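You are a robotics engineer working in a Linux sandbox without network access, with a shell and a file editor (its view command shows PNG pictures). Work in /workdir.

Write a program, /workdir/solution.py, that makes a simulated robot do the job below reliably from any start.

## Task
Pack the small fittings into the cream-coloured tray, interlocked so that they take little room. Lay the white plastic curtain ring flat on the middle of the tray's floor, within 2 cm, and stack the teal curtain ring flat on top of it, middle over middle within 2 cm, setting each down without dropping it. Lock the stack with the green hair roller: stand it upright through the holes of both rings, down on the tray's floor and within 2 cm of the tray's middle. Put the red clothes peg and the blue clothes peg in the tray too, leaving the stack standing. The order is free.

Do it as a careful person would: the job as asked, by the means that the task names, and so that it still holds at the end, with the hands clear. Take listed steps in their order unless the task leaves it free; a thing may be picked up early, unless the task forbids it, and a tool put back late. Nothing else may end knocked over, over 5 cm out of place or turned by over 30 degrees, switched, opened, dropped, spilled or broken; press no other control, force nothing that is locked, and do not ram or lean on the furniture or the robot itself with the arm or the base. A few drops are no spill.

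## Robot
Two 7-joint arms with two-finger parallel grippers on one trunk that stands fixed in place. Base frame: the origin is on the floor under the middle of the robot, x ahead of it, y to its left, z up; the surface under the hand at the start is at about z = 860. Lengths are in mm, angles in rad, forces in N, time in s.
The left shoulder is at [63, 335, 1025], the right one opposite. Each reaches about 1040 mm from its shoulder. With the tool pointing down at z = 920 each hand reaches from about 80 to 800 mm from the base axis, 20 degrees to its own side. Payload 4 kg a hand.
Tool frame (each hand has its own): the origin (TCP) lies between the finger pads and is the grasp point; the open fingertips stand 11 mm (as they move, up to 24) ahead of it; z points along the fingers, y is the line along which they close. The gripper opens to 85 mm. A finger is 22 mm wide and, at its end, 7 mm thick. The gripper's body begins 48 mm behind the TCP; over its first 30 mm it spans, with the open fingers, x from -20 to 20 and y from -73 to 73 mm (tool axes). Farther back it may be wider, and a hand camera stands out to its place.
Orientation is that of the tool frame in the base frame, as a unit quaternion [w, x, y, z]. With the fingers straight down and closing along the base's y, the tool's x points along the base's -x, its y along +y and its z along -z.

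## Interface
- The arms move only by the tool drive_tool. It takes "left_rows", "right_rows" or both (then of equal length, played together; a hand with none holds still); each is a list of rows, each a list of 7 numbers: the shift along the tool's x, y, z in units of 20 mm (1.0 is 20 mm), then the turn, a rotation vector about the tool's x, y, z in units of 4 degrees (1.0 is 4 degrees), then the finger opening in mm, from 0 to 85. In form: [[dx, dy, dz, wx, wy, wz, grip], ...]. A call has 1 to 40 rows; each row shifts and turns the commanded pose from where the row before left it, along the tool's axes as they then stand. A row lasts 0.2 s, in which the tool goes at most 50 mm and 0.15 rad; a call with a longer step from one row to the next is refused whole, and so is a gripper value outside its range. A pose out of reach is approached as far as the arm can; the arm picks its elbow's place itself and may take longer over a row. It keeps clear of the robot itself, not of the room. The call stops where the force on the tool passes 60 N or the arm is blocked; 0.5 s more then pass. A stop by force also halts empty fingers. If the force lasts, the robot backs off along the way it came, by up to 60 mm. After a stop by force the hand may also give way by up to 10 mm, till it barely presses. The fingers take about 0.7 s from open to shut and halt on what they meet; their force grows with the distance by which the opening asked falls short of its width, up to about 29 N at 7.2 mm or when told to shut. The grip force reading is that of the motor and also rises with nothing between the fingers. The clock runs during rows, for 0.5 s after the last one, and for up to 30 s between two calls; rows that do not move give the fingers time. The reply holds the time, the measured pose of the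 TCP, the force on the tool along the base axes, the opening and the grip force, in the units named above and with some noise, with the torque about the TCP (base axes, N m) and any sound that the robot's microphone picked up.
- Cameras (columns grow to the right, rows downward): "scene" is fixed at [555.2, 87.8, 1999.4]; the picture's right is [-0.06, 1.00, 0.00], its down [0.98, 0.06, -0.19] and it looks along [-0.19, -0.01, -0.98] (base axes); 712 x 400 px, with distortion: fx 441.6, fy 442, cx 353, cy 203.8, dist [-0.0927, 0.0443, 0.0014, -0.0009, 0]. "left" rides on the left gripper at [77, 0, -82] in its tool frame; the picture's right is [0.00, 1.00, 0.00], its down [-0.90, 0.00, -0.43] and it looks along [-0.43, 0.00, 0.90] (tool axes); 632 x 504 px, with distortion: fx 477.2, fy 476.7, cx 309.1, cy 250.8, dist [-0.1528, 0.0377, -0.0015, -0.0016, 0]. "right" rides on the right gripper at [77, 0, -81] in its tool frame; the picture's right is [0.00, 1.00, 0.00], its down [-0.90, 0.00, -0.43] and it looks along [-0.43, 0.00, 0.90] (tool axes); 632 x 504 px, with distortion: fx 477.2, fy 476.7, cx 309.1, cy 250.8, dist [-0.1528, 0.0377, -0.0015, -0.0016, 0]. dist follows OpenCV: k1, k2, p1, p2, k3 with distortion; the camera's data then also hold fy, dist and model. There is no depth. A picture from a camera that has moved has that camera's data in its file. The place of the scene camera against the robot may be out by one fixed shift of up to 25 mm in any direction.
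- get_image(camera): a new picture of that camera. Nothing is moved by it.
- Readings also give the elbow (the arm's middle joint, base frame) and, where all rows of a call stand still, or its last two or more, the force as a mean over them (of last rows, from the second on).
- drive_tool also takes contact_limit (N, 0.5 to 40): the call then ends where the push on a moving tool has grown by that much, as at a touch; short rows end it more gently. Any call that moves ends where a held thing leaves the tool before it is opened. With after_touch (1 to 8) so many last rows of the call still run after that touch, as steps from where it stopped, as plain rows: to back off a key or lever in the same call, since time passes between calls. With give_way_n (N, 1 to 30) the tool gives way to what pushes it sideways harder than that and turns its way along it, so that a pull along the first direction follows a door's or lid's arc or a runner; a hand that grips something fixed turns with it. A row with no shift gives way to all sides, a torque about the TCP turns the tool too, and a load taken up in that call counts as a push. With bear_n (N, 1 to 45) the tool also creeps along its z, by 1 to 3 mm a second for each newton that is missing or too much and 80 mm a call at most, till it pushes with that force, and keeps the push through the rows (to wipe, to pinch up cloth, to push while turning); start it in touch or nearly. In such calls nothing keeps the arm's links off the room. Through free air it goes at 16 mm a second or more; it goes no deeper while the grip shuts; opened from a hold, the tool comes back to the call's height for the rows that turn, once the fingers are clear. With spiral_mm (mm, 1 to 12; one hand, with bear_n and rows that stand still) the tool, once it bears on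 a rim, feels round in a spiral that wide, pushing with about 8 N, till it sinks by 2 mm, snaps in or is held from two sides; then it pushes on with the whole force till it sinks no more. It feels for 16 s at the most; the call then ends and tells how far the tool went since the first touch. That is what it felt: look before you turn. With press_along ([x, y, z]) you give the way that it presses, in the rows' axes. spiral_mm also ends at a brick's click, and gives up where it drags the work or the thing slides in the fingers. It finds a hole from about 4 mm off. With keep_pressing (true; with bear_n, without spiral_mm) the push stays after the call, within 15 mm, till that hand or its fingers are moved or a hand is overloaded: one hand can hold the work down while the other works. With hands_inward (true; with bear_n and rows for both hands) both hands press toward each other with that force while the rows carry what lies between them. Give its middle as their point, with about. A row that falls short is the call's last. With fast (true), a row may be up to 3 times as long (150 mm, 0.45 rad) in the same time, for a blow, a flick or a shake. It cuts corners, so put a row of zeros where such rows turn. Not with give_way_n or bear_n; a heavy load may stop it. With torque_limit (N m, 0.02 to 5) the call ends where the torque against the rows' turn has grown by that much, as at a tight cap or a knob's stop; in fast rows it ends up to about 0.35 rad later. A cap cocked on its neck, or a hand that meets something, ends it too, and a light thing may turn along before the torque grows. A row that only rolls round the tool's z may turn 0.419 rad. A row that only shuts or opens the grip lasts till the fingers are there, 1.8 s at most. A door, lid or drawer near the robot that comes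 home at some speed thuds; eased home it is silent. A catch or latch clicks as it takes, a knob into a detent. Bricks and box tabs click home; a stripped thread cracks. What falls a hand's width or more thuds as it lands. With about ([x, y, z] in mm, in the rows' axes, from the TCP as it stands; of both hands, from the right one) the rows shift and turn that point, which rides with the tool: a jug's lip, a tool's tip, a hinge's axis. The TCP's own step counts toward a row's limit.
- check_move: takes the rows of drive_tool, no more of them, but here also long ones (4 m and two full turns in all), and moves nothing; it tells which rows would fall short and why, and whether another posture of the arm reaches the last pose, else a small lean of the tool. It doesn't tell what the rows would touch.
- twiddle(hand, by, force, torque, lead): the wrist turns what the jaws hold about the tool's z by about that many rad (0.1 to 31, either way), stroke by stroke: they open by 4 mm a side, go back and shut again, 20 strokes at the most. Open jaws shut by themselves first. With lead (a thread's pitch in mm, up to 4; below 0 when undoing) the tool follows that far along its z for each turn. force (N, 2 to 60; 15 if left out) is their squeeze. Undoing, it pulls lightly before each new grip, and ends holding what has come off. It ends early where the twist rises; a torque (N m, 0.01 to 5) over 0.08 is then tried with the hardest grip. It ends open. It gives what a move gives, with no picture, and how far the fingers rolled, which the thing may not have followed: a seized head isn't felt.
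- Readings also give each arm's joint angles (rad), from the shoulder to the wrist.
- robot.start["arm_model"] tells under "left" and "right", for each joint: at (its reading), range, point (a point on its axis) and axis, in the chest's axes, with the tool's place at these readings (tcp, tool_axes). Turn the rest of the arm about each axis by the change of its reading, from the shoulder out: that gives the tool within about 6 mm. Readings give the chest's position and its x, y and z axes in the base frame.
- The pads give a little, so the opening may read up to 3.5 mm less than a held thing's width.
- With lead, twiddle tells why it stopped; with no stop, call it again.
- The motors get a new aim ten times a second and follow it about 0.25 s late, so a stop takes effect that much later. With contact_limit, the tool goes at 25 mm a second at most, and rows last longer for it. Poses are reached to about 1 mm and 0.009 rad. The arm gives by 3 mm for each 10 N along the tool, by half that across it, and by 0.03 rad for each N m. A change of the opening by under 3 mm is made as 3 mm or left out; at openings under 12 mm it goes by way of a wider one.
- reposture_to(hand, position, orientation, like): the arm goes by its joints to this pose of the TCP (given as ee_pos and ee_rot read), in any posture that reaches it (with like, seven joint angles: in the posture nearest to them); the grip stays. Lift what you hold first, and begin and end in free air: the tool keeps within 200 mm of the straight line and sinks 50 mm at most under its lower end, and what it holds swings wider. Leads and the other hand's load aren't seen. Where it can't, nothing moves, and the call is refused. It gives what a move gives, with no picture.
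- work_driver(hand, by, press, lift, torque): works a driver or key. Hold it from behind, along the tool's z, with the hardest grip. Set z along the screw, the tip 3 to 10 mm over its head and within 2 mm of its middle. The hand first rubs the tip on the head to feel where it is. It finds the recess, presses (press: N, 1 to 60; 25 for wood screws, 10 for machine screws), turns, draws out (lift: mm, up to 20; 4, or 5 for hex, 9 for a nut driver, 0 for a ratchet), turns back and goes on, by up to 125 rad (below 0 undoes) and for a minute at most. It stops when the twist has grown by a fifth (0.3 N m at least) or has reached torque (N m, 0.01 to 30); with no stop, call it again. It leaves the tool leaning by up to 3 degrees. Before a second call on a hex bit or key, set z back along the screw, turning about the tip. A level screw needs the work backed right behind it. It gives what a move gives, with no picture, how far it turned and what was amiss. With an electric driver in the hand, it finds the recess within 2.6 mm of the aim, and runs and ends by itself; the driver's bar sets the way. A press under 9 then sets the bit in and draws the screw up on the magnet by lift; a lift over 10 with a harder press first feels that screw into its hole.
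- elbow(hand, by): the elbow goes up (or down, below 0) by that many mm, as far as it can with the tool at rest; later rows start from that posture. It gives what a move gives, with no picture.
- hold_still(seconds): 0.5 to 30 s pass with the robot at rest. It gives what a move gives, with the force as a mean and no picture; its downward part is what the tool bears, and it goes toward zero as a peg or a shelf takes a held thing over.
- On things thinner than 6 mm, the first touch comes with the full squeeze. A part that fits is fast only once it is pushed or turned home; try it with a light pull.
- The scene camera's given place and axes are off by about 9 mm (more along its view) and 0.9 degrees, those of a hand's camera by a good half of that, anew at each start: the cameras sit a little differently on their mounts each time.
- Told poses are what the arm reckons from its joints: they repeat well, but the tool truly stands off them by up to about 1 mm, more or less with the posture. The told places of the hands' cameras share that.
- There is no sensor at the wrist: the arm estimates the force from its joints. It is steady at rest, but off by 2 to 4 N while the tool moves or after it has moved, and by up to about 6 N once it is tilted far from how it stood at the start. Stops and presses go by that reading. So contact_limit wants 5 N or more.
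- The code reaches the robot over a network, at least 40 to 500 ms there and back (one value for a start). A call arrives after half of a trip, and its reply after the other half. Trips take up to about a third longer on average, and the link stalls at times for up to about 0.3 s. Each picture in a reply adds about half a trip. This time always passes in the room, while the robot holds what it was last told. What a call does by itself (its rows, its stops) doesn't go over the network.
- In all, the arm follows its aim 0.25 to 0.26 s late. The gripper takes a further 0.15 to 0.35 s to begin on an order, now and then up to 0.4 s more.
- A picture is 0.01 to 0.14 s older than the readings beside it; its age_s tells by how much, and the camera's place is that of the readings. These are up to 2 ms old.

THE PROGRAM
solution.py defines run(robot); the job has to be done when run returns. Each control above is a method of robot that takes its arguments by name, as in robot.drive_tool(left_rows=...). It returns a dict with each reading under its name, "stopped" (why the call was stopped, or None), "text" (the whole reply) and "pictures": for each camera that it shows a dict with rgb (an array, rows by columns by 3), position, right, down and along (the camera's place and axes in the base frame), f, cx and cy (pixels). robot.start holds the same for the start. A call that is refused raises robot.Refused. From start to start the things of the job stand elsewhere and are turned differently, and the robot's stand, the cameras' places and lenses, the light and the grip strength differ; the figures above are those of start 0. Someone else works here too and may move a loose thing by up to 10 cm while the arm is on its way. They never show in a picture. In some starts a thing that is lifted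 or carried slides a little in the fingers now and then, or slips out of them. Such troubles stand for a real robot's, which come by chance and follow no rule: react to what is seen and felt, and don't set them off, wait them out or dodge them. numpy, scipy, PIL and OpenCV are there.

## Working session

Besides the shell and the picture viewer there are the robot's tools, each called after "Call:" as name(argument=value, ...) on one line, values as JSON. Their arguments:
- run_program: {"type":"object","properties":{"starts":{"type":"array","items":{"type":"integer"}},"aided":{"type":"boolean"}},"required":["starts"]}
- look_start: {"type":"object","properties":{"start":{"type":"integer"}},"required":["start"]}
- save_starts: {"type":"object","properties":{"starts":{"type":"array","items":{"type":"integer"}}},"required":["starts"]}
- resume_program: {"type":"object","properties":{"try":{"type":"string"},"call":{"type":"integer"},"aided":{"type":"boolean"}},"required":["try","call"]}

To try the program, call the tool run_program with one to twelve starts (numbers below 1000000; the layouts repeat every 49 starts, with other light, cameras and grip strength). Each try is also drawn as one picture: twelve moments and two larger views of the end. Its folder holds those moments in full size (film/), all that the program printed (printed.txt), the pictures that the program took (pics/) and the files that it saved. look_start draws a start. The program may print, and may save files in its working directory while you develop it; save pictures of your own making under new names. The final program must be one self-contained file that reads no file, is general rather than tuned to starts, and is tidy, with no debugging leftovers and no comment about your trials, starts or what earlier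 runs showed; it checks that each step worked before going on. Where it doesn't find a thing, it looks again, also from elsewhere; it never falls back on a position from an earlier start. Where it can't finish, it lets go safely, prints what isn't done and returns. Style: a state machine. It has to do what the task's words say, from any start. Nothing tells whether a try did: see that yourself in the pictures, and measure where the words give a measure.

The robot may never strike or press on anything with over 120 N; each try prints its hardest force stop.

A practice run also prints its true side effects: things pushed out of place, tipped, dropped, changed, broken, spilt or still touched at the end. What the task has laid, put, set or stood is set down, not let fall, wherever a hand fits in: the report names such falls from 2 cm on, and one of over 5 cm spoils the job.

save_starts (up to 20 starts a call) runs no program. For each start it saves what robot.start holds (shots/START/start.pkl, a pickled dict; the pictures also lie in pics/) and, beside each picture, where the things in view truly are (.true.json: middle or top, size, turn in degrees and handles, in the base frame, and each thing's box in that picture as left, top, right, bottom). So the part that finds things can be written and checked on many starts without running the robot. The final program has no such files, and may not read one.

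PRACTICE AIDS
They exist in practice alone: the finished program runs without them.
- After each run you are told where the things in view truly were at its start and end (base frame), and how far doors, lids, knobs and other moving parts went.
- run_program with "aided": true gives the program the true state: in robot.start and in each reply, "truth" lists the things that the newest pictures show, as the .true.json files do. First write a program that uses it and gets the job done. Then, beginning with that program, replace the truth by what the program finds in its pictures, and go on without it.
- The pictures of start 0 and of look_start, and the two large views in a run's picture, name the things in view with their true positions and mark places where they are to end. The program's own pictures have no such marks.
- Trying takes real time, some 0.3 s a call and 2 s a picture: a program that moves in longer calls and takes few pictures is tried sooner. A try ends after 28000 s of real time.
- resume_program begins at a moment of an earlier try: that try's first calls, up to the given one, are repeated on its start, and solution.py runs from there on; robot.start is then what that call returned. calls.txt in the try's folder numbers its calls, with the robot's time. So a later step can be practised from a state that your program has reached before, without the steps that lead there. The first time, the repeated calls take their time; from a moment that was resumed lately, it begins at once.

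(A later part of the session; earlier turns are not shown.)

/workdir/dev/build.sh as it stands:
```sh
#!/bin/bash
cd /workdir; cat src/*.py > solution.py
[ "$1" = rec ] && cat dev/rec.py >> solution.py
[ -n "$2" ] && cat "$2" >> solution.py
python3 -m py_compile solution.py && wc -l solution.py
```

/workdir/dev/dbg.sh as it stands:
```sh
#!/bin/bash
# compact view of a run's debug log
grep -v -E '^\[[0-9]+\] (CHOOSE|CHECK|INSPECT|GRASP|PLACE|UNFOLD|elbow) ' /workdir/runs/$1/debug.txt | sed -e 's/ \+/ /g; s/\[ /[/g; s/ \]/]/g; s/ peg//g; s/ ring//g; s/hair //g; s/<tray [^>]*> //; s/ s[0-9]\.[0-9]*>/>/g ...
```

Call:
run_program(starts=[21,24,26,27], aided=true)

```text
start 21: the program ran to its end; ended at 1241 s after 859 calls; force stops 0; side effects: none; picture: runs/018_start21/film.png
truly, at the start (base frame, mm): curtain ring middle [393.0, -245.0, 866.0], turned -86.0 degrees; sorting tray top [327.0, 64.0, 864.0], turned -36.0 degrees; curtain ring middle [517.0, 195.0, 866.0], turned 2.0 degrees; hair roller middle [470.0, 348.0, 891.0], turned -18.0 degrees; clothes peg middle [473.0, -402.0, 866.0], turned 84.0 degrees; sorting tray middle [327.0, 64.0, 882.0], turned -36.0 degrees; clothes peg middle [327.0, -346.0, 866.0], turned 101.0 degrees; rechargeable battery middle [553.0, 88.0, 885.0], turned -90.0 degrees; rechargeable battery middle [553.0, 24.0, 885.0], turned -90.0 degrees; rechargeable battery middle [573.0, 120.0, 885.0], turned -90.0 degrees; rechargeable battery middle [573.0, 56.0, 885.0], turned -90.0 degrees; peg jaw middle [319.0, -346.0, 866.0], turned to -0.0 degrees (shut 0.0, open 18.0); wax tin middle [620.0, 250.0, 895.0], turned -90.0 degrees; bath sponge middle [580.0, -250.0, 876.0]; peg jaw middle [465.0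, -399.0, 866.0], turned to -0.0 degrees (shut 0.0, open 18.0); wax warmer dial middle [723.0, 240.0, 903.0], turned to 0.0 degrees (shut 0.0, open 240.0)
truly, at the end (base frame, mm): curtain ring middle [326.0, 63.0, 870.0], turned -100.0 degrees; sorting tray top [327.0, 64.0, 864.0], turned -36.0 degrees; curtain ring middle [326.0, 64.0, 882.0], turned 21.0 degrees; hair roller middle [326.0, 64.0, 895.0], turned -38.0 degrees; clothes peg middle [378.0, 124.0, 870.0], turned 130.0 degrees; sorting tray middle [327.0, 64.0, 882.0], turned -36.0 degrees; clothes peg middle [291.0, 19.0, 866.0], turned 144.0 degrees; peg jaw middle [370.0, 120.0, 870.0], turned to -0.0 degrees (shut 0.0, open 18.0); teal gel nail stand middle [580.0, 450.0, 873.0], turned -90.0 degrees; nail polish bottle middle [610.0, 350.0, 896.0], turned -70.0 degrees; bath sponge middle [580.0, -250.0, 876.0]
truly, parts that move: peg jaw turns from 0 (shut) to 18 (open) degrees: -0 at the start, -0 to -0 on the way, -0 at the end; peg jaw turns from 0 (shut) to 18 (open) degrees: -0 at the start, -0 to -0 on the way, -0 at the end; wax warmer dial turns from 0 (shut) to 240 (open) degrees: 0 at the start, 0 to 0 on the way, 0 at the end; water flosser switch turns from 0 (shut) to 20 (open) degrees: -0 at the start, -0 to -0 on the way, -0 at the end; peg jaw turns from 0 (shut) to 18 (open) degrees: -0 at the start, -0 to -0 on the way, -0 at the end; peg jaw turns from 0 (shut) to 18 (open) degrees: -0 at the start, -0 to -0 on the way, -0 at the end; peg jaw turns from 0 (shut) to 18 (open) degrees: -0 at the start, -0 to -0 on the way, -0 at the end; peg jaw turns from 0 (shut) to 18 (open) degrees: -0 at the start, -0 to -0 on the way, -0 at the end
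grasp, blue peg: the held thing left the tool
insert, hair roller: the held thing left the tool
grasp, hair roller: the grip reads 20.7 mm
grasp, hair roller: the grip reads 18.9 mm
grasp, hair roller: the grip reads 20.7 mm
Done: the stack is locked and both pegs are in the tray.

start 24: the program ran to its end; ended at 702 s after 426 calls; force stops 0; side effects: none; picture: runs/018_start24/film.png
truly, at the start (base frame, mm): curtain ring middle [488.0, -173.0, 866.0], turned -152.0 degrees; sorting tray top [433.0, -23.0, 864.0], turned 82.0 degrees; curtain ring middle [503.0, 267.0, 866.0], turned -62.0 degrees; hair roller middle [351.0, 197.0, 891.0], turned -22.0 degrees; clothes peg middle [367.0, -400.0, 866.0], turned -45.0 degrees; sorting tray middle [433.0, -23.0, 882.0], turned 82.0 degrees; clothes peg middle [335.0, -276.0, 866.0], turned -49.0 degrees; peg jaw middle [342.0, -272.0, 866.0], turned to -0.0 degrees (shut 0.0, open 18.0); rechargeable battery middle [643.0, 38.0, 885.0], turned -90.0 degrees; wax tin middle [670.0, 200.0, 895.0], turned -90.0 degrees; rechargeable battery middle [663.0, 70.0, 885.0], turned -90.0 degrees; peg jaw middle [374.0, -396.0, 866.0], turned to -0.0 degrees (shut 0.0, open 18.0); rechargeable battery middle [663.0, 6.0, 885.0], turned -90.0 degrees; rechargeable battery middle [643.0, -26.0, 885.0], turned -90.0 degrees; bath sponge middle [630.0, -300.0, 876.0]; nail polish bottle middle [660.0, 300.0, 896.0], turned -70.0 degrees
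truly, at the end (base frame, mm): curtain ring middle [432.0, -23.0, 870.0], turned -100.0 degrees; sorting tray top [433.0, -23.0, 864.0], turned 82.0 degrees; curtain ring middle [432.0, -23.0, 882.0], turned -100.0 degrees; hair roller middle [432.0, -23.0, 895.0], turned -41.0 degrees; clothes peg middle [380.0, -14.0, 870.0], turned 81.0 degrees; sorting tray middle [433.0, -23.0, 882.0], turned 82.0 degrees; clothes peg middle [491.0, -32.0, 870.0], turned 82.0 degrees; teal gel nail stand middle [630.0, 400.0, 873.0], turned -90.0 degrees
truly, parts that move: peg jaw turns from 0 (shut) to 18 (open) degrees: -0 at the start, -0 to -0 on the way, -0 at the end; peg jaw turns from 0 (shut) to 18 (open) degrees: -0 at the start, -0 to -0 on the way, -0 at the end; wax warmer dial turns from 0 (shut) to 240 (open) degrees: 0 at the start, 0 to 0 on the way, 0 at the end; water flosser switch turns from 0 (shut) to 20 (open) degrees: -0 at the start, -0 to -0 on the way, -0 at the end; peg jaw turns from 0 (shut) to 18 (open) degrees: -0 at the start, -0 to -0 on the way, -0 at the end; peg jaw turns from 0 (shut) to 18 (open) degrees: -0 at the start, -0 to -0 on the way, -0 at the end; peg jaw turns from 0 (shut) to 18 (open) degrees: -0 at the start, -0 to -0 on the way, -0 at the end; peg jaw turns from 0 (shut) to 18 (open) degrees: -0 at the start, -0 to -0 on the way, -0 at the end
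grasp, blue peg: the grip reads 0.0 mm
place, blue peg: the held thing left the tool
grasp, hair roller: the held thing left the tool
Done: the stack is locked and both pegs are in the tray.

start 26: the program ran to its end; ended at 972 s after 546 calls; force stops 0; side effects: hair roller was dropped, not set down; hair roller was let fall 7 cm into its place; picture: runs/018_start26/film.png
truly, at the start (base frame, mm): curtain ring middle [316.0, -476.0, 866.0], turned -58.0 degrees; sorting tray top [352.0, 21.0, 864.0], turned 46.0 degrees; curtain ring middle [563.0, 40.0, 866.0], turned 142.0 degrees; hair roller middle [315.0, 181.0, 891.0], turned 24.0 degrees; clothes peg middle [459.0, -527.0, 866.0], turned 170.0 degrees; sorting tray middle [352.0, 21.0, 882.0], turned 46.0 degrees; clothes peg middle [290.0, -356.0, 866.0], turned 145.0 degrees; peg jaw middle [455.0, -535.0, 866.0], turned to -0.0 degrees (shut 0.0, open 18.0); peg jaw middle [284.0, -362.0, 866.0], turned to -0.0 degrees (shut 0.0, open 18.0); rechargeable battery middle [650.0, -71.0, 885.0], turned -90.0 degrees; rechargeable battery middle [630.0, -103.0, 885.0], turned -90.0 degrees; electric toothbrush middle [700.0, -130.0, 971.0], turned -90.0 degrees; bath sponge middle [580.0, -250.0, 876.0]; glass cloth middle [652.0, -482.0, 863.0], its own corners [[534.0, -376.0, 863.0], [544.0, -593.0, 863.0], [763.0, -584.0, 863.0], [754.0, -367.0, 863.0]], 100% lying open; rechargeable battery middle [650.0, -135.0, 885.0], turned -90.0 degrees; wax tin middle [620.0, 250.0, 895.0], turned -90.0 degrees
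truly, at the end (base frame, mm): curtain ring middle [353.0, 20.0, 870.0], turned 41.0 degrees; sorting tray top [353.0, 21.0, 864.0], turned 46.0 degrees; curtain ring middle [354.0, 20.0, 882.0], turned 161.0 degrees; hair roller middle [351.0, 11.0, 912.0], turned -19.0 degrees; clothes peg middle [404.0, -24.0, 870.0], turned -152.0 degrees; sorting tray middle [353.0, 21.0, 882.0], turned 46.0 degrees; clothes peg middle [309.0, 65.0, 870.0], turned -132.0 degrees; teal gel nail stand middle [580.0, 450.0, 873.0], turned -90.0 degrees; nail polish bottle middle [610.0, 350.0, 896.0], turned -70.0 degrees; bath sponge middle [580.0, -250.0, 876.0]; peg jaw middle [314.0, 58.0, 870.0], turned to -0.0 degrees (shut 0.0, open 18.0)
truly, parts that move: peg jaw turns from 0 (shut) to 18 (open) degrees: -0 at the start, -0 to -0 on the way, -0 at the end; peg jaw turns from 0 (shut) to 18 (open) degrees: -0 at the start, -0 to -0 on the way, -0 at the end; peg jaw turns from 0 (shut) to 18 (open) degrees: -0 at the start, -0 to -0 on the way, -0 at the end; wax warmer dial turns from 0 (shut) to 240 (open) degrees: 0 at the start, 0 to 0 on the way, 0 at the end; water flosser switch turns from 0 (shut) to 20 (open) degrees: -0 at the start, -0 to -0 on the way, -0 at the end; peg jaw turns from 0 (shut) to 18 (open) degrees: -0 at the start, -0 to -0 on the way, -0 at the end; peg jaw turns from 0 (shut) to 18 (open) degrees: -0 at the start, -0 to -0 on the way, -0 at the end; peg jaw turns from 0 (shut) to 18 (open) degrees: -0 at the start, -0 to -0 on the way, -0 at the end
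grasp, white ring: the held thing left the tool
place, teal ring: the held thing left the tool
grasp, teal ring: the grip reads 16.4 mm
insert, hair roller: the held thing left the tool
Not done: hair roller

start 27: the program ran to its end; ended at 856 s after 482 calls; force stops 0; side effects: none; picture: runs/018_start27/film.png
truly, at the start (base frame, mm): curtain ring middle [345.0, -293.0, 866.0], turned -4.0 degrees; sorting tray top [394.0, -26.0, 864.0], turned 14.0 degrees; curtain ring middle [513.0, 144.0, 866.0], turned -157.0 degrees; hair roller middle [262.0, 117.0, 891.0], turned 175.0 degrees; clothes peg middle [267.0, -586.0, 866.0], turned -110.0 degrees; sorting tray middle [394.0, -26.0, 882.0], turned 14.0 degrees; clothes peg middle [323.0, -402.0, 866.0], turned -106.0 degrees; peg jaw middle [330.0, -406.0, 866.0], turned to -0.0 degrees (shut 0.0, open 18.0); bath sponge middle [580.0, -250.0, 876.0]; peg jaw middle [274.0, -590.0, 866.0], turned to -0.0 degrees (shut 0.0, open 18.0); glass cloth middle [652.0, -482.0, 863.0], its own corners [[534.0, -376.0, 863.0], [544.0, -593.0, 863.0], [763.0, -584.0, 863.0], [754.0, -367.0, 863.0]], 100% lying open; rechargeable battery middle [630.0, -157.0, 885.0], turned -90.0 degrees; rechargeable battery middle [630.0, -93.0, 885.0], turned -90.0 degrees; rechargeable battery middle [650.0, -61.0, 885.0], turned -90.0 degrees
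truly, at the end (base frame, mm): curtain ring middle [396.0, -24.0, 870.0], turned 40.0 degrees; sorting tray top [394.0, -26.0, 864.0], turned 14.0 degrees; curtain ring middle [397.0, -24.0, 882.0], turned -20.0 degrees; hair roller middle [397.0, -24.0, 895.0], turned 160.0 degrees; clothes peg middle [380.0, 25.0, 870.0], turned 14.0 degrees; sorting tray middle [394.0, -26.0, 882.0], turned 14.0 degrees; clothes peg middle [408.0, -75.0, 870.0], turned -165.0 degrees; bath sponge middle [580.0, -250.0, 876.0]; peg jaw middle [408.0, -83.0, 870.0], turned to -0.0 degrees (shut 0.0, open 18.0)
truly, parts that move: peg jaw turns from 0 (shut) to 18 (open) degrees: -0 at the start, -0 to -0 on the way, -0 at the end; peg jaw turns from 0 (shut) to 18 (open) degrees: -0 at the start, -0 to -0 on the way, -0 at the end; peg jaw turns from 0 (shut) to 18 (open) degrees: -0 at the start, -0 to -0 on the way, -0 at the end; battery charger switch turns from 0 (shut) to 20 (open) degrees: 0 at the start, 0 to 0 on the way, 0 at the end; wax warmer dial turns from 0 (shut) to 240 (open) degrees: 0 at the start, 0 to 0 on the way, 0 at the end; water flosser switch turns from 0 (shut) to 20 (open) degrees: -0 at the start, -0 to -0 on the way, -0 at the end; peg jaw turns from 0 (shut) to 18 (open) degrees: -0 at the start, -0 to -0 on the way, -0 at the end; peg jaw turns from 0 (shut) to 18 (open) degrees: -0 at the start, -0 to -0 on the way, -0 at the end
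grasp, red peg: the held thing left the tool
place, white ring: the held thing left the tool
place, teal ring: the held thing left the tool
insert, hair roller: the held thing left the tool
Done: the stack is locked and both pegs are in the tray.
```

```bash
cd /workdir; for r in runs/018_*; do touch $r/AIDED; done; dev/dbg.sh 018_start26 | tail -50
```

```text
[194] width 46.80
[195] placing <teal [349.8 23.5 882.] y101> ([350.2 23.9 899.7] y41 p0 r0) o56 room13
[198] dropping teal ([349.9 24.3 973.3] y41 p0 r0)
[200] trouble the held thing left the tool
[200] RECOVER teal
[210] tray <white [349.8 23.5 870.] y41> <red [398.8 -20.4 870.] y-136> <blue [313.8 63.1 870.] y228> <teal [387.3 16. 880.9] y122> 
[231] grasp <teal [386.9 16.6 882.] y125> ([386.9 16.6 899.3] y-115 p0 r0) o64 room6
[235] width 16.40
[237] trouble the grip reads 16.4 mm
[237] RECOVER teal
[245] tray <white [349.8 23.5 870.] y41> <red [406.9 -29.3 871.] y-152> <blue [312.2 60.5 870.] y228> <teal [406.2 9.6 873.] y137> 
[256] grasp <teal [405.5 9. 870.] y139> ([403.1 11.1 888.9] y139 p10 r0) o64 room4
[260] width 46.80
[261] placing <teal [349.8 23.5 882.] y161> ([347.9 24.2 901.2] y161 p10 r0) o56 room20
[267] aim [2.7 -3.5 0.] 0.24
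[274] set down 0.40 46.80
[284] tray <white [352.5 20. 870.] y41> <red [406.7 -29.7 871.] y-153> <blue [312.1 61.9 870.] y228> <teal [352.6 19.8 882.] y161> 
[284] SQUARE roller
[288] pinch 46.80 [0.2 -0.1 -0.4] 7.11
[294] pinch 46.80 [0.2 -0.2 -1.1] 17.63
[300] pinch 46.80 [-0.5 0.1 -1.4] 16.37
[310] tray <white [352.6 19.9 870.] y161> <red [406.7 -29.7 871.] y-153> <blue [312.2 61.9 870.] y228> <teal [354.6 20. 882.] y162> 
[320] grasp <roller [316.7 180.9 891.] y2> ([314.1 180.9 925.4] y-178 p10 r0) o42 room8
[324] width 27.60
[328] grasp <roller [316.4 180.5 891.] y24> ([316.4 180.5 923.9] y144 p0 r0) o42 room9
[332] width 24.40
[333] INSERT roller
[333] placing <roller [354.6 20. 895.] y342> ([354.5 20.3 928.1] y102 p0 r0) o33 room47
[336] dropping roller ([353.9 20.2 1014.8] y103 p-0 r0)
[338] trouble the held thing left the tool
[338] RECOVER roller
[348] tray <white [352.6 19.9 870.] y161> <red [407.4 -29.2 871.] y-153> <blue [313.3 62.9 870.] y229> <teal [348.7 12.6 883.6] y167> <roller [338.5 -10.6 908.8] y-11> 
[375] grasp <teal [349.1 12.9 882.] y167> ([353.7 17.9 901.8] y47 p20 r0) o64 room3
[379] width 46.80
[380] placing <teal [352.6 19.9 882.] y161> ([357.5 24.3 902.2] y41 p20 r0) o56 room8
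[386] aim [1.4 -0.3 0.] 0.09
[391] set down -0.30 46.80
[401] tray <white [354. 19.6 870.] y41> <red [407.4 -29. 871.] y-153> <blue [314.2 62.7 870.] y228> <teal [355.5 20.1 882.] y161> <roller [348.8 -0.1 909.9] y-0> 
[401] SQUARE roller
[409] tray <white [354. 19.6 870.] y41> <red [407.7 -28.9 871.] y-153> <blue [314.3 62.7 870.] y228> <teal [357.1 21.3 882.] y162> <roller [348.8 -0.1 909.9] y-0> missing=roller
[409] SURVEY roller
[447] wall -638.00 <white [354. 19.6 870.] y41> <red [407.7 -28.9 871.] y-153> <blue [314.3 62.7 870.] y228> <teal [357.1 21.3 882.] y162> <roller [339.7 22.2 891.] y0>
[456] tray <white [354. 19.6 870.] y41> <red [404.6 -27.3 871.] y-152> <blue [309.2 62.6 870.] y228> <teal [352.9 21.3 882.] y162> <roller [339.7 22.2 891.] y0> missing=roller
[456] SURVEY roller
[490] wall -638.00 <white [354. 19.6 870.] y41> <red [404.6 -27.3 871.] y-152> <blue [309.2 62.6 870.] y228> <teal [352.9 21.3 882.] y162> <roller [341.6 2.2 891.] y0>
[498] tray <white [354. 19.6 870.] y41> <red [404.6 -27.4 871.] y-153> <blue [309.2 62.3 870.] y228> <teal [352.7 20.5 882.] y162> <roller [341.6 2.2 891.] y0> missing=roller
[498] SURVEY roller
[533] wall -638.00 <white [354. 19.6 870.] y41> <red [404.6 -27.4 871.] y-153> <blue [309.2 62.3 870.] y228> <teal [352.7 20.5 882.] y162> <roller [344.1 -8.4 891.] y0>
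[542] tray <white [354. 19.6 870.] y41> <red [404.8 -27.3 871.] y-153> <blue [309.3 62.3 870.] y228> <teal [353. 21. 882.] y162> <roller [344.1 -8.4 891.] y0> missing=roller
[542] FINISH roller
```

View /workdir/runs/018_start26/film.png

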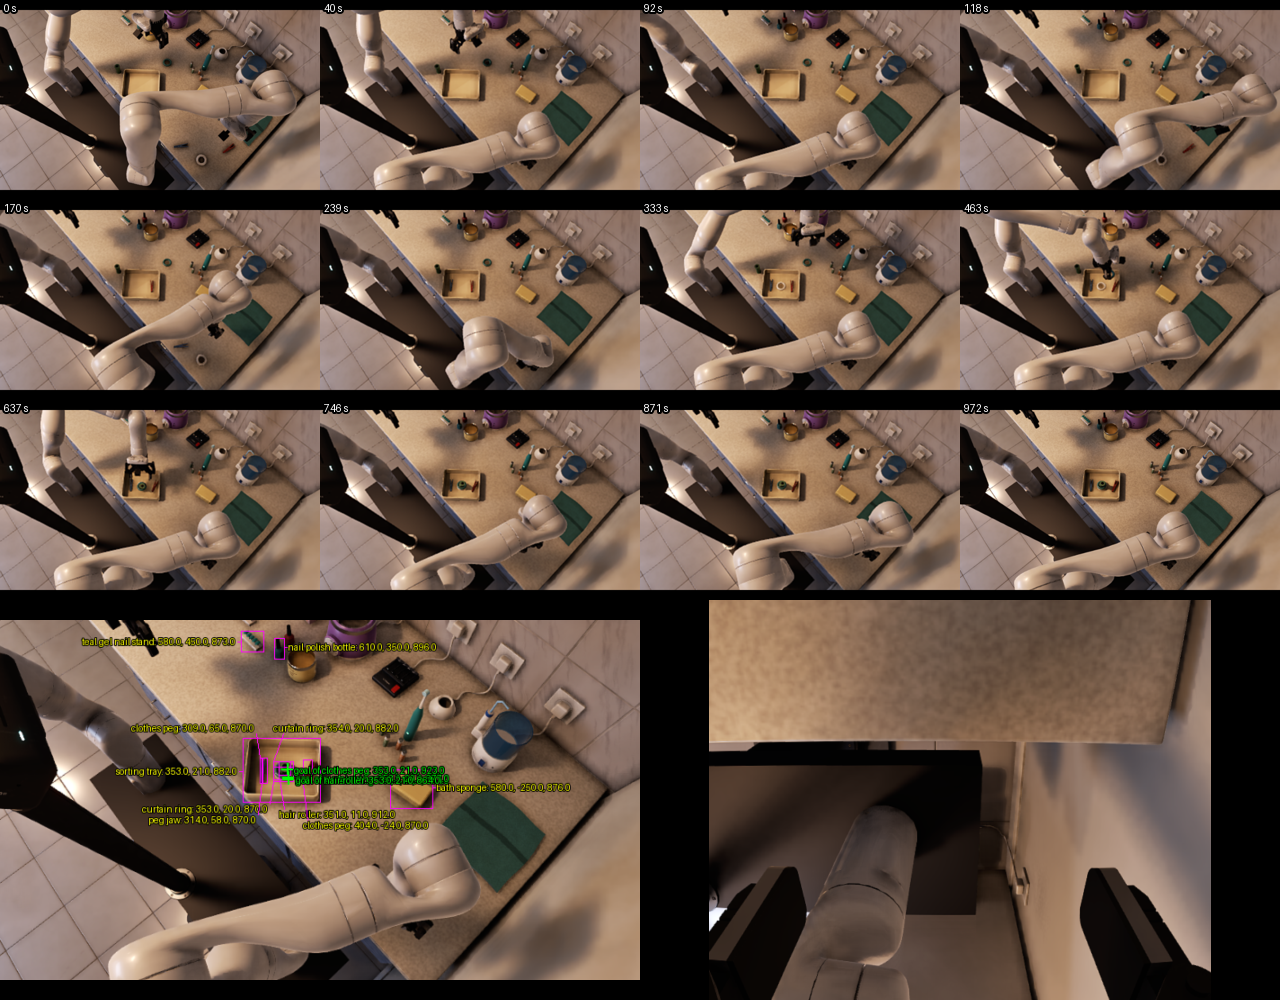

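```bash
cd /workdir; dev/build.sh rec
```

```text
1799 solution.py
```

Call:
run_program(starts=[78,53,56,69,71,76,100,110])

```text
start 78: the program ran to its end; ended at 411 s after 270 calls; force stops 0; side effects: none; picture: runs/019_start78/film.png
truly, at the start (base frame, mm): curtain ring middle [259.0, -289.0, 866.0], turned -18.0 degrees; sorting tray top [425.0, 17.0, 864.0], turned -151.0 degrees; curtain ring middle [377.0, 200.0, 866.0], turned 146.0 degrees; hair roller middle [330.0, 297.0, 891.0], turned 62.0 degrees; clothes peg middle [209.0, -375.0, 866.0], turned -38.0 degrees; sorting tray middle [425.0, 17.0, 882.0], turned -151.0 degrees; clothes peg middle [383.0, -320.0, 866.0], turned -111.0 degrees; rechargeable battery middle [580.0, 42.0, 885.0], turned -90.0 degrees; rechargeable battery middle [580.0, 106.0, 885.0], turned -90.0 degrees; rechargeable battery middle [600.0, 74.0, 885.0], turned -90.0 degrees; rechargeable battery middle [600.0, 138.0, 885.0], turned -90.0 degrees; peg jaw middle [390.0, -324.0, 866.0], turned to -0.0 degrees (shut 0.0, open 18.0); electric toothbrush middle [650.0, -80.0, 971.0], turned -90.0 degrees; peg jaw middle [216.0, -370.0, 866.0], turned to -0.0 degrees (shut 0.0, open 18.0); wax tin middle [570.0, 300.0, 895.0], turned -90.0 degrees; bath sponge middle [530.0, -200.0, 876.0]
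truly, at the end (base frame, mm): curtain ring middle [424.0, 21.0, 870.0], turned 20.0 degrees; sorting tray top [425.0, 17.0, 864.0], turned -151.0 degrees; curtain ring middle [424.0, 22.0, 882.0], turned 139.0 degrees; hair roller middle [425.0, 22.0, 895.0], turned 19.0 degrees; clothes peg middle [455.0, -31.0, 870.0], turned 27.0 degrees; sorting tray middle [425.0, 17.0, 882.0], turned -151.0 degrees; clothes peg middle [396.0, 73.0, 870.0], turned -150.0 degrees; teal gel nail stand middle [530.0, 500.0, 873.0], turned -90.0 degrees; nail polish bottle middle [560.0, 400.0, 896.0], turned -70.0 degrees; wax tin middle [570.0, 300.0, 895.0], turned -90.0 degrees; bath sponge middle [530.0, -200.0, 876.0]; glass cloth middle [602.0, -432.0, 863.0], its own corners [[484.0, -326.0, 863.0], [494.0, -543.0, 863.0], [713.0, -534.0, 863.0], [704.0, -317.0, 863.0]], 100% lying open; nail polish bottle middle [620.0, 420.0, 896.0], turned -90.0 degrees; red gel nail stand middle [580.0, 600.0, 873.0], turned -90.0 degrees
truly, parts that move: peg jaw turns from 0 (shut) to 18 (open) degrees: -0 at the start, -0 to -0 on the way, -0 at the end; peg jaw turns from 0 (shut) to 18 (open) degrees: -0 at the start, -0 to -0 on the way, -0 at the end; wax warmer dial turns from 0 (shut) to 240 (open) degrees: 0 at the start, 0 to 0 on the way, 0 at the end; peg jaw turns from 0 (shut) to 18 (open) degrees: -0 at the start, -0 to -0 on the way, -0 at the end; water flosser switch turns from 0 (shut) to 20 (open) degrees: -0 at the start, -0 to -0 on the way, -0 at the end; battery charger switch turns from 0 (shut) to 20 (open) degrees: 0 at the start, 0 to 0 on the way, 0 at the end; peg jaw turns from 0 (shut) to 18 (open) degrees: -0 at the start, -0 to -0 on the way, -0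 at the end; peg jaw turns from 0 (shut) to 18 (open) degrees: -0 at the start, -0 to -0 on the way, -0 at the end
Done: the stack is locked and both pegs are in the tray.

start 53: the program ran to its end; ended at 650 s after 361 calls; force stops 0; side effects: none; picture: runs/019_start53/film.png
truly, at the start (base frame, mm): curtain ring middle [579.0, 22.0, 866.0], turned -13.0 degrees; sorting tray top [398.0, -130.0, 864.0], turned 149.0 degrees; curtain ring middle [516.0, 493.0, 866.0], turned -61.0 degrees; hair roller middle [384.0, 529.0, 891.0], turned 144.0 degrees; clothes peg middle [441.0, -335.0, 866.0], turned 44.0 degrees; sorting tray middle [398.0, -130.0, 882.0], turned 149.0 degrees; clothes peg middle [261.0, -289.0, 866.0], turned -20.0 degrees; wax tin middle [620.0, 300.0, 895.0], turned -90.0 degrees; nail polish bottle middle [610.0, 400.0, 896.0], turned -70.0 degrees; rechargeable battery middle [630.0, 95.0, 885.0], turned -90.0 degrees; peg jaw middle [266.0, -282.0, 866.0], turned to -0.0 degrees (shut 0.0, open 18.0); rechargeable battery middle [650.0, 127.0, 885.0], turned -90.0 degrees; bath sponge middle [580.0, -200.0, 876.0]; peg jaw middle [437.0, -328.0, 866.0], turned to -0.0 degrees (shut 0.0, open 18.0); rechargeable battery middle [650.0, 63.0, 885.0], turned -90.0 degrees; rechargeable battery middle [630.0, 31.0, 885.0], turned -90.0 degrees
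truly, at the end (base frame, mm): curtain ring middle [397.0, -130.0, 870.0], turned -41.0 degrees; sorting tray top [398.0, -127.0, 864.0], turned 149.0 degrees; curtain ring middle [397.0, -131.0, 882.0], turned -160.0 degrees; hair roller middle [396.0, -131.0, 895.0], turned 80.0 degrees; clothes peg middle [427.0, -74.0, 870.0], turned 149.0 degrees; sorting tray middle [398.0, -127.0, 882.0], turned 149.0 degrees; clothes peg middle [367.0, -179.0, 870.0], turned -33.0 degrees; peg jaw middle [373.0, -173.0, 870.0], turned to -0.0 degrees (shut 0.0, open 18.0); teal gel nail stand middle [580.0, 500.0, 873.0], turned -90.0 degrees; nail polish bottle middle [610.0, 400.0, 896.0], turned -70.0 degrees; wax tin middle [620.0, 300.0, 895.0], turned -90.0 degrees
truly, parts that move: peg jaw turns from 0 (shut) to 18 (open) degrees: -0 at the start, -0 to -0 on the way, -0 at the end; peg jaw turns from 0 (shut) to 18 (open) degrees: -0 at the start, -0 to -0 on the way, -0 at the end; wax warmer dial turns from 0 (shut) to 240 (open) degrees: 0 at the start, 0 to 0 on the way, 0 at the end; water flosser switch turns from 0 (shut) to 20 (open) degrees: -0 at the start, -0 to -0 on the way, -0 at the end; peg jaw turns from 0 (shut) to 18 (open) degrees: -0 at the start, -0 to -0 on the way, -0 at the end; peg jaw turns from 0 (shut) to 18 (open) degrees: -0 at the start, -0 to -0 on the way, -0 at the end; peg jaw turns from 0 (shut) to 18 (open) degrees: -0 at the start, -0 to -0 on the way, -0 at the end; battery charger switch turns from 0 (shut) to 20 (open) degrees: 0 at the start, 0 to 0 on the way, 0 at the end
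grasp, teal ring: the grip reads 0.0 mm
Done: the stack is locked and both pegs are in the tray.

start 56: the program ran to its end; ended at 593 s after 313 calls; force stops 0; side effects: none; picture: runs/019_start56/film.png
truly, at the start (base frame, mm): curtain ring middle [492.0, -188.0, 866.0], turned -148.0 degrees; sorting tray top [366.0, 213.0, 864.0], turned 87.0 degrees; curtain ring middle [265.0, 357.0, 866.0], turned 84.0 degrees; hair roller middle [464.0, 410.0, 891.0], turned -14.0 degrees; sorting tray middle [366.0, 213.0, 882.0], turned 87.0 degrees; clothes peg middle [390.0, -39.0, 866.0], turned 168.0 degrees; peg jaw middle [386.0, -46.0, 866.0], turned to -0.0 degrees (shut 0.0, open 18.0); bath sponge middle [580.0, -200.0, 876.0]; electric toothbrush middle [700.0, -80.0, 971.0], turned -90.0 degrees; rechargeable battery middle [557.0, 74.0, 885.0], turned -90.0 degrees; rechargeable battery middle [577.0, 106.0, 885.0], turned -90.0 degrees; rechargeable battery middle [557.0, 138.0, 885.0], turned -90.0 degrees; rechargeable battery middle [577.0, 170.0, 885.0], turned -90.0 degrees; wax tin middle [620.0, 300.0, 895.0], turned -90.0 degrees; nail polish bottle middle [610.0, 400.0, 896.0], turned -70.0 degrees; water flosser switch middle [780.0, -280.0, 889.0], turned to -0.0 degrees (shut 0.0, open 20.0)
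truly, at the end (base frame, mm): curtain ring middle [366.0, 213.0, 870.0], turned -139.0 degrees; sorting tray top [366.0, 213.0, 864.0], turned 87.0 degrees; curtain ring middle [366.0, 213.0, 882.0], turned 41.0 degrees; hair roller middle [366.0, 213.0, 895.0], turned -19.0 degrees; clothes peg middle [304.0, 219.0, 870.0], turned -91.0 degrees; sorting tray middle [366.0, 213.0, 882.0], turned 87.0 degrees; clothes peg middle [417.0, 212.0, 870.0], turned -93.0 degrees; peg jaw middle [313.0, 217.0, 870.0], turned to -0.0 degrees (shut 0.0, open 18.0); peg jaw middle [425.0, 210.0, 870.0], turned to -0.0 degrees (shut 0.0, open 18.0); teal gel nail stand middle [580.0, 500.0, 873.0], turned -90.0 degrees; nail polish bottle middle [610.0, 400.0, 896.0], turned -70.0 degrees; wax tin middle [620.0, 300.0, 895.0], turned -90.0 degrees
truly, parts that move: peg jaw turns from 0 (shut) to 18 (open) degrees: -0 at the start, -0 to -0 on the way, -0 at the end; water flosser switch turns from 0 (shut) to 20 (open) degrees: -0 at the start, -0 to -0 on the way, -0 at the end; wax warmer dial turns from 0 (shut) to 240 (open) degrees: 0 at the start, 0 to 0 on the way, 0 at the end; battery charger switch turns from 0 (shut) to 20 (open) degrees: 0 at the start, 0 to 0 on the way, 0 at the end; peg jaw turns from 0 (shut) to 18 (open) degrees: -0 at the start, -0 to -0 on the way, -0 at the end; peg jaw turns from 0 (shut) to 18 (open) degrees: -0 at the start, -0 to -0 on the way, -0 at the end; peg jaw turns from 0 (shut) to 18 (open) degrees: -0 at the start, -0 to -0 on the way, -0 at the end; peg jaw turns from 0 (shut) to 18 (open) degrees: -0 at the start, -0 to -0 on the way, -0 at the end
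grasp, red peg: the grip reads 0.0 mm
Done: the stack is locked and both pegs are in the tray.

start 69: the program ran to its end; ended at 719 s after 352 calls; force stops 0; side effects: none; picture: runs/019_start69/film.png
truly, at the start (base frame, mm): curtain ring middle [404.0, -93.0, 866.0], turned -133.0 degrees; sorting tray top [427.0, 106.0, 864.0], turned 121.0 degrees; curtain ring middle [695.0, 488.0, 866.0], turned 172.0 degrees; hair roller middle [269.0, 207.0, 891.0], turned -111.0 degrees; clothes peg middle [267.0, -161.0, 866.0], turned -113.0 degrees; sorting tray middle [427.0, 106.0, 882.0], turned 121.0 degrees; clothes peg middle [315.0, -84.0, 866.0], turned 147.0 degrees; peg jaw middle [309.0, -90.0, 866.0], turned to -0.0 degrees (shut 0.0, open 18.0); bath sponge middle [580.0, -200.0, 876.0]; peg jaw middle [274.0, -166.0, 866.0], turned to -0.0 degrees (shut 0.0, open 18.0); electric toothbrush middle [700.0, -80.0, 971.0], turned -90.0 degrees; rechargeable battery middle [630.0, 136.0, 885.0], turned -90.0 degrees; wax tin middle [620.0, 300.0, 895.0], turned -90.0 degrees; rechargeable battery middle [630.0, 200.0, 885.0], turned -90.0 degrees; nail polish bottle middle [610.0, 400.0, 896.0], turned -70.0 degrees; rechargeable battery middle [650.0, 168.0, 885.0], turned -90.0 degrees
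truly, at the end (base frame, mm): curtain ring middle [423.0, 109.0, 870.0], turned -121.0 degrees; sorting tray top [427.0, 107.0, 864.0], turned 121.0 degrees; curtain ring middle [423.0, 109.0, 882.0], turned 119.0 degrees; hair roller middle [423.0, 109.0, 895.0], turned -121.0 degrees; clothes peg middle [372.0, 78.0, 870.0], turned -60.0 degrees; sorting tray middle [427.0, 107.0, 882.0], turned 121.0 degrees; clothes peg middle [479.0, 136.0, 870.0], turned 122.0 degrees; teal gel nail stand middle [580.0, 500.0, 873.0], turned -90.0 degrees; nail polish bottle middle [610.0, 400.0, 896.0], turned -70.0 degrees; peg jaw middle [471.0, 133.0, 870.0], turned to -0.0 degrees (shut 0.0, open 18.0); peg jaw middle [381.0, 80.0, 870.0], turned to -0.0 degrees (shut 0.0, open 18.0); wax tin middle [620.0, 300.0, 895.0], turned -90.0 degrees
truly, parts that move: peg jaw turns from 0 (shut) to 18 (open) degrees: -0 at the start, -0 to -0 on the way, -0 at the end; peg jaw turns from 0 (shut) to 18 (open) degrees: -0 at the start, -0 to -0 on the way, -0 at the end; peg jaw turns from 0 (shut) to 18 (open) degrees: -0 at the start, -0 to -0 on the way, -0 at the end; wax warmer dial turns from 0 (shut) to 240 (open) degrees: 0 at the start, 0 to 0 on the way, 0 at the end; water flosser switch turns from 0 (shut) to 20 (open) degrees: -0 at the start, -0 to -0 on the way, -0 at the end; peg jaw turns from 0 (shut) to 18 (open) degrees: -0 at the start, -0 to -0 on the way, -0 at the end; peg jaw turns from 0 (shut) to 18 (open) degrees: -0 at the start, -0 to -0 on the way, -0 at the end; peg jaw turns from 0 (shut) to 18 (open) degrees: -0 at the start, -0 to -0 on the way, -0 at the end
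grasp, red peg: the grip reads 0.0 mm
Done: the stack is locked and both pegs are in the tray.

start 71: the program ran to its end; ended at 514 s after 277 calls; force stops 0; side effects: none; picture: runs/019_start71/film.png
truly, at the start (base frame, mm): curtain ring middle [263.0, -336.0, 866.0], turned 77.0 degrees; sorting tray top [364.0, 90.0, 864.0], turned -56.0 degrees; curtain ring middle [331.0, 498.0, 866.0], turned 60.0 degrees; hair roller middle [457.0, 461.0, 891.0], turned 54.0 degrees; clothes peg middle [273.0, -74.0, 866.0], turned 34.0 degrees; sorting tray middle [364.0, 90.0, 882.0], turned -56.0 degrees; clothes peg middle [361.0, -253.0, 866.0], turned -9.0 degrees; electric toothbrush middle [650.0, -80.0, 971.0], turned -90.0 degrees; bath sponge middle [530.0, -200.0, 876.0]; rechargeable battery middle [518.0, 74.0, 885.0], turned -90.0 degrees; peg jaw middle [365.0, -246.0, 866.0], turned to -0.0 degrees (shut 0.0, open 18.0); peg jaw middle [271.0, -66.0, 866.0], turned to -0.0 degrees (shut 0.0, open 18.0); rechargeable battery middle [538.0, 106.0, 885.0], turned -90.0 degrees; rechargeable battery middle [518.0, 138.0, 885.0], turned -90.0 degrees; rechargeable battery middle [538.0, 170.0, 885.0], turned -90.0 degrees; battery charger switch middle [732.0, 56.0, 880.0], turned to 0.0 degrees (shut 0.0, open 20.0)
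truly, at the end (base frame, mm): curtain ring middle [362.0, 90.0, 870.0], turned 179.0 degrees; sorting tray top [365.0, 90.0, 864.0], turned -56.0 degrees; curtain ring middle [362.0, 90.0, 882.0], turned -1.0 degrees; hair roller middle [362.0, 90.0, 895.0], turned -2.0 degrees; clothes peg middle [413.0, 124.0, 870.0], turned 124.0 degrees; sorting tray middle [365.0, 90.0, 882.0], turned -56.0 degrees; clothes peg middle [314.0, 56.0, 870.0], turned -57.0 degrees; teal gel nail stand middle [530.0, 500.0, 873.0], turned -90.0 degrees; nail polish bottle middle [560.0, 400.0, 896.0], turned -70.0 degrees; wax tin middle [570.0, 300.0, 895.0], turned -90.0 degrees; peg jaw middle [405.0, 121.0, 870.0], turned to -0.0 degrees (shut 0.0, open 18.0); bath sponge middle [530.0, -200.0, 876.0]; glass cloth middle [602.0, -432.0, 863.0], its own corners [[484.0, -326.0, 863.0], [494.0, -543.0, 863.0], [713.0, -534.0, 863.0], [704.0, -317.0, 863.0]], 100% lying open; nail polish bottle middle [620.0, 420.0, 896.0], turned -90.0 degrees; rechargeable battery middle [538.0, 170.0, 885.0], turned -90.0 degrees; peg jaw middle [322.0, 59.0, 870.0], turned to -0.0 degrees (shut 0.0, open 18.0)
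truly, parts that move: peg jaw turns from 0 (shut) to 18 (open) degrees: -0 at the start, -0 to -0 on the way, -0 at the end; peg jaw turns from 0 (shut) to 18 (open) degrees: -0 at the start, -0 to -0 on the way, -0 at the end; battery charger switch turns from 0 (shut) to 20 (open) degrees: 0 at the start, 0 to 0 on the way, 0 at the end; peg jaw turns from 0 (shut) to 18 (open) degrees: -0 at the start, -0 to -0 on the way, -0 at the end; wax warmer dial turns from 0 (shut) to 240 (open) degrees: 0 at the start, 0 to 0 on the way, 0 at the end; water flosser switch turns from 0 (shut) to 20 (open) degrees: -0 at the start, -0 to -0 on the way, -0 at the end; peg jaw turns from 0 (shut) to 18 (open) degrees: -0 at the start, -0 to -0 on the way, -0 at the end; peg jaw turns from 0 (shut) to 18 (open) degrees: -0 at the start, -0 to -0 on the way, -0 at the end
Done: the stack is locked and both pegs are in the tray.

start 76: the program ran to its end; ended at 414 s after 269 calls; force stops 0; side effects: none; picture: runs/019_start76/film.png
truly, at the start (base frame, mm): curtain ring middle [345.0, -293.0, 866.0], turned -4.0 degrees; sorting tray top [394.0, -26.0, 864.0], turned 14.0 degrees; curtain ring middle [513.0, 144.0, 866.0], turned -157.0 degrees; hair roller middle [262.0, 117.0, 891.0], turned 176.0 degrees; sorting tray middle [394.0, -26.0, 882.0], turned 14.0 degrees; clothes peg middle [323.0, -402.0, 866.0], turned -106.0 degrees; peg jaw middle [330.0, -406.0, 866.0], turned to -0.0 degrees (shut 0.0, open 18.0); bath sponge middle [580.0, -250.0, 876.0]; peg jaw middle [274.0, -590.0, 866.0], turned to -0.0 degrees (shut 0.0, open 18.0); glass cloth middle [652.0, -482.0, 863.0], its own corners [[534.0, -376.0, 863.0], [544.0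, -593.0, 863.0], [763.0, -584.0, 863.0], [754.0, -367.0, 863.0]], 100% lying open; rechargeable battery middle [630.0, -157.0, 885.0], turned -90.0 degrees; rechargeable battery middle [630.0, -93.0, 885.0], turned -90.0 degrees; rechargeable battery middle [650.0, -61.0, 885.0], turned -90.0 degrees; rechargeable battery middle [650.0, -125.0, 885.0], turned -90.0 degrees; electric toothbrush middle [700.0, -130.0, 971.0], turned -90.0 degrees
truly, at the end (base frame, mm): curtain ring middle [394.0, -27.0, 870.0], turned 79.0 degrees; sorting tray top [395.0, -26.0, 864.0], turned 14.0 degrees; curtain ring middle [394.0, -27.0, 882.0], turned -161.0 degrees; hair roller middle [394.0, -27.0, 895.0], turned -160.0 degrees; clothes peg middle [382.0, 26.0, 870.0], turned 13.0 degrees; sorting tray middle [395.0, -26.0, 882.0], turned 14.0 degrees; clothes peg middle [409.0, -74.0, 870.0], turned -165.0 degrees; teal gel nail stand middle [580.0, 450.0, 873.0], turned -90.0 degrees; nail polish bottle middle [610.0, 350.0, 896.0], turned -70.0 degrees; bath sponge middle [580.0, -250.0, 876.0]; peg jaw middle [409.0, -83.0, 870.0], turned to -0.0 degrees (shut 0.0, open 18.0)
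truly, parts that move: peg jaw turns from 0 (shut) to 18 (open) degrees: -0 at the start, -0 to -0 on the way, -0 at the end; peg jaw turns from 0 (shut) to 18 (open) degrees: -0 at the start, -0 to -0 on the way, -0 at the end; wax warmer dial turns from 0 (shut) to 240 (open) degrees: 0 at the start, 0 to 0 on the way, 0 at the end; peg jaw turns from 0 (shut) to 18 (open) degrees: -0 at the start, -0 to -0 on the way, -0 at the end; battery charger switch turns from 0 (shut) to 20 (open) degrees: 0 at the start, 0 to 0 on the way, 0 at the end; nail lamp start button slides from 0 (shut) to 3 (open) mm: -0 at the start, -0 to -0 on the way, -0 at the end; water flosser switch turns from 0 (shut) to 20 (open) degrees: -0 at the start, -0 to -0 on the way, -0 at the end; peg jaw turns from 0 (shut) to 18 (open) degrees: -0 at the start, -0 to -0 on the way, -0 at the end
Done: the stack is locked and both pegs are in the tray.

start 100: the program ran to its end; ended at 443 s after 281 calls; force stops 0; side effects: none; picture: runs/019_start100/film.png
truly, at the start (base frame, mm): curtain ring middle [493.0, -444.0, 866.0], turned -96.0 degrees; sorting tray top [397.0, -56.0, 864.0], turned 112.0 degrees; curtain ring middle [668.0, 207.0, 866.0], turned 173.0 degrees; hair roller middle [420.0, 442.0, 891.0], turned 151.0 degrees; clothes peg middle [448.0, -327.0, 866.0], turned 141.0 degrees; sorting tray middle [397.0, -56.0, 882.0], turned 112.0 degrees; clothes peg middle [308.0, -252.0, 866.0], turned -81.0 degrees; peg jaw middle [316.0, -252.0, 866.0], turned to -0.0 degrees (shut 0.0, open 18.0); peg jaw middle [441.0, -332.0, 866.0], turned to -0.0 degrees (shut 0.0, open 18.0); bath sponge middle [580.0, -200.0, 876.0]; rechargeable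 battery middle [630.0, 39.0, 885.0], turned -90.0 degrees; electric toothbrush middle [700.0, -80.0, 971.0], turned -90.0 degrees; rechargeable battery middle [650.0, 71.0, 885.0], turned -90.0 degrees; rechargeable battery middle [630.0, -25.0, 885.0], turned -90.0 degrees; rechargeable battery middle [650.0, 7.0, 885.0], turned -90.0 degrees; glass cloth middle [652.0, -432.0, 863.0], its own corners [[534.0, -326.0, 863.0], [544.0, -543.0, 863.0], [763.0, -534.0, 863.0], [754.0, -317.0, 863.0]], 100% lying open
truly, at the end (base frame, mm): curtain ring middle [397.0, -55.0, 870.0], turned -61.0 degrees; sorting tray top [397.0, -56.0, 864.0], turned 112.0 degrees; curtain ring middle [397.0, -55.0, 882.0], turned 119.0 degrees; hair roller middle [398.0, -55.0, 895.0], turned 60.0 degrees; clothes peg middle [453.0, -34.0, 870.0], turned 113.0 degrees; sorting tray middle [397.0, -56.0, 882.0], turned 112.0 degrees; clothes peg middle [341.0, -80.0, 870.0], turned -69.0 degrees; teal gel nail stand middle [580.0, 500.0, 873.0], turned -90.0 degrees; nail polish bottle middle [610.0, 400.0, 896.0], turned -70.0 degrees; peg jaw middle [349.0, -79.0, 870.0], turned to -0.0 degrees (shut 0.0, open 18.0); wax tin middle [620.0, 300.0, 895.0], turned -90.0 degrees
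truly, parts that move: peg jaw turns from 0 (shut) to 18 (open) degrees: -0 at the start, -0 to -0 on the way, -0 at the end; peg jaw turns from 0 (shut) to 18 (open) degrees: -0 at the start, -0 to -0 on the way, -0 at the end; wax warmer dial turns from 0 (shut) to 240 (open) degrees: 0 at the start, 0 to 0 on the way, 0 at the end; water flosser switch turns from 0 (shut) to 20 (open) degrees: -0 at the start, -0 to -0 on the way, -0 at the end; peg jaw turns from 0 (shut) to 18 (open) degrees: -0 at the start, -0 to -0 on the way, -0 at the end; battery charger switch turns from 0 (shut) to 20 (open) degrees: 0 at the start, 0 to 0 on the way, 0 at the end; peg jaw turns from 0 (shut) to 18 (open) degrees: -0 at the start, -0 to -0 on the way, -0 at the end; peg jaw turns from 0 (shut) to 18 (open) degrees: -0 at the start, -0 to -0 on the way, -0 at the end
Done: the stack is locked and both pegs are in the tray.

start 110: the program ran to its end; ended at 427 s after 272 calls; force stops 0; side effects: none; picture: runs/019_start110/film.png
truly, at the start (base frame, mm): curtain ring middle [359.0, -330.0, 866.0], turned -81.0 degrees; sorting tray top [305.0, 49.0, 864.0], turned -49.0 degrees; curtain ring middle [637.0, 167.0, 866.0], turned 5.0 degrees; hair roller middle [296.0, 245.0, 891.0], turned -37.0 degrees; clothes peg middle [338.0, -126.0, 866.0], turned 9.0 degrees; sorting tray middle [305.0, 49.0, 882.0], turned -49.0 degrees; clothes peg middle [273.0, -379.0, 866.0], turned 0.0 degrees; rechargeable battery middle [580.0, 77.0, 885.0], turned -90.0 degrees; peg jaw middle [338.0, -118.0, 866.0], turned to -0.0 degrees (shut 0.0, open 18.0); rechargeable battery middle [580.0, 13.0, 885.0], turned -90.0 degrees; rechargeable battery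 middle [600.0, 45.0, 885.0], turned -90.0 degrees; rechargeable battery middle [600.0, 109.0, 885.0], turned -90.0 degrees; electric toothbrush middle [650.0, -80.0, 971.0], turned -90.0 degrees; wax tin middle [570.0, 300.0, 895.0], turned -90.0 degrees; peg jaw middle [275.0, -371.0, 866.0], turned to -0.0 degrees (shut 0.0, open 18.0); bath sponge middle [530.0, -200.0, 876.0]
truly, at the end (base frame, mm): curtain ring middle [301.0, 52.0, 870.0], turned 1.0 degrees; sorting tray top [305.0, 49.0, 864.0], turned -49.0 degrees; curtain ring middle [301.0, 52.0, 882.0], turned 1.0 degrees; hair roller middle [301.0, 52.0, 895.0], turned -58.0 degrees; clothes peg middle [343.0, 84.0, 870.0], turned -49.0 degrees; sorting tray middle [305.0, 49.0, 882.0], turned -49.0 degrees; clothes peg middle [265.0, 16.0, 870.0], turned 131.0 degrees; teal gel nail stand middle [530.0, 500.0, 873.0], turned -90.0 degrees; nail polish bottle middle [560.0, 400.0, 896.0], turned -70.0 degrees; wax tin middle [570.0, 300.0, 895.0], turned -90.0 degrees; peg jaw middle [350.0, 88.0, 870.0], turned to -0.0 degrees (shut 0.0, open 18.0); bath sponge middle [530.0, -200.0, 876.0]; glass cloth middle [602.0, -432.0, 863.0], its own corners [[484.0, -326.0, 863.0], [494.0, -543.0, 863.0], [713.0, -534.0, 863.0], [704.0, -317.0, 863.0]], 100% lying open; nail polish bottle middle [620.0, 420.0, 896.0], turned -90.0 degrees; red gel nail stand middle [580.0, 600.0, 873.0], turned -90.0 degrees
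truly, parts that move: peg jaw turns from 0 (shut) to 18 (open) degrees: -0 at the start, -0 to -0 on the way, -0 at the end; peg jaw turns from 0 (shut) to 18 (open) degrees: -0 at the start, -0 to -0 on the way, -0 at the end; wax warmer dial turns from 0 (shut) to 240 (open) degrees: 0 at the start, 0 to 0 on the way, 0 at the end; peg jaw turns from 0 (shut) to 18 (open) degrees: -0 at the start, -0 to -0 on the way, -0 at the end; water flosser switch turns from 0 (shut) to 20 (open) degrees: -0 at the start, -0 to -0 on the way, -0 at the end; peg jaw turns from 0 (shut) to 18 (open) degrees: -0 at the start, -0 to -0 on the way, -0 at the end; peg jaw turns from 0 (shut) to 18 (open) degrees: -0 at the start, -0 to -0 on the way, -0 at the end; peg jaw turns from 0 (shut) to 18 (open) degrees: -0 at the start, -0 to -0 on the way, -0 at the end
Done: the stack is locked and both pegs are in the tray.
```

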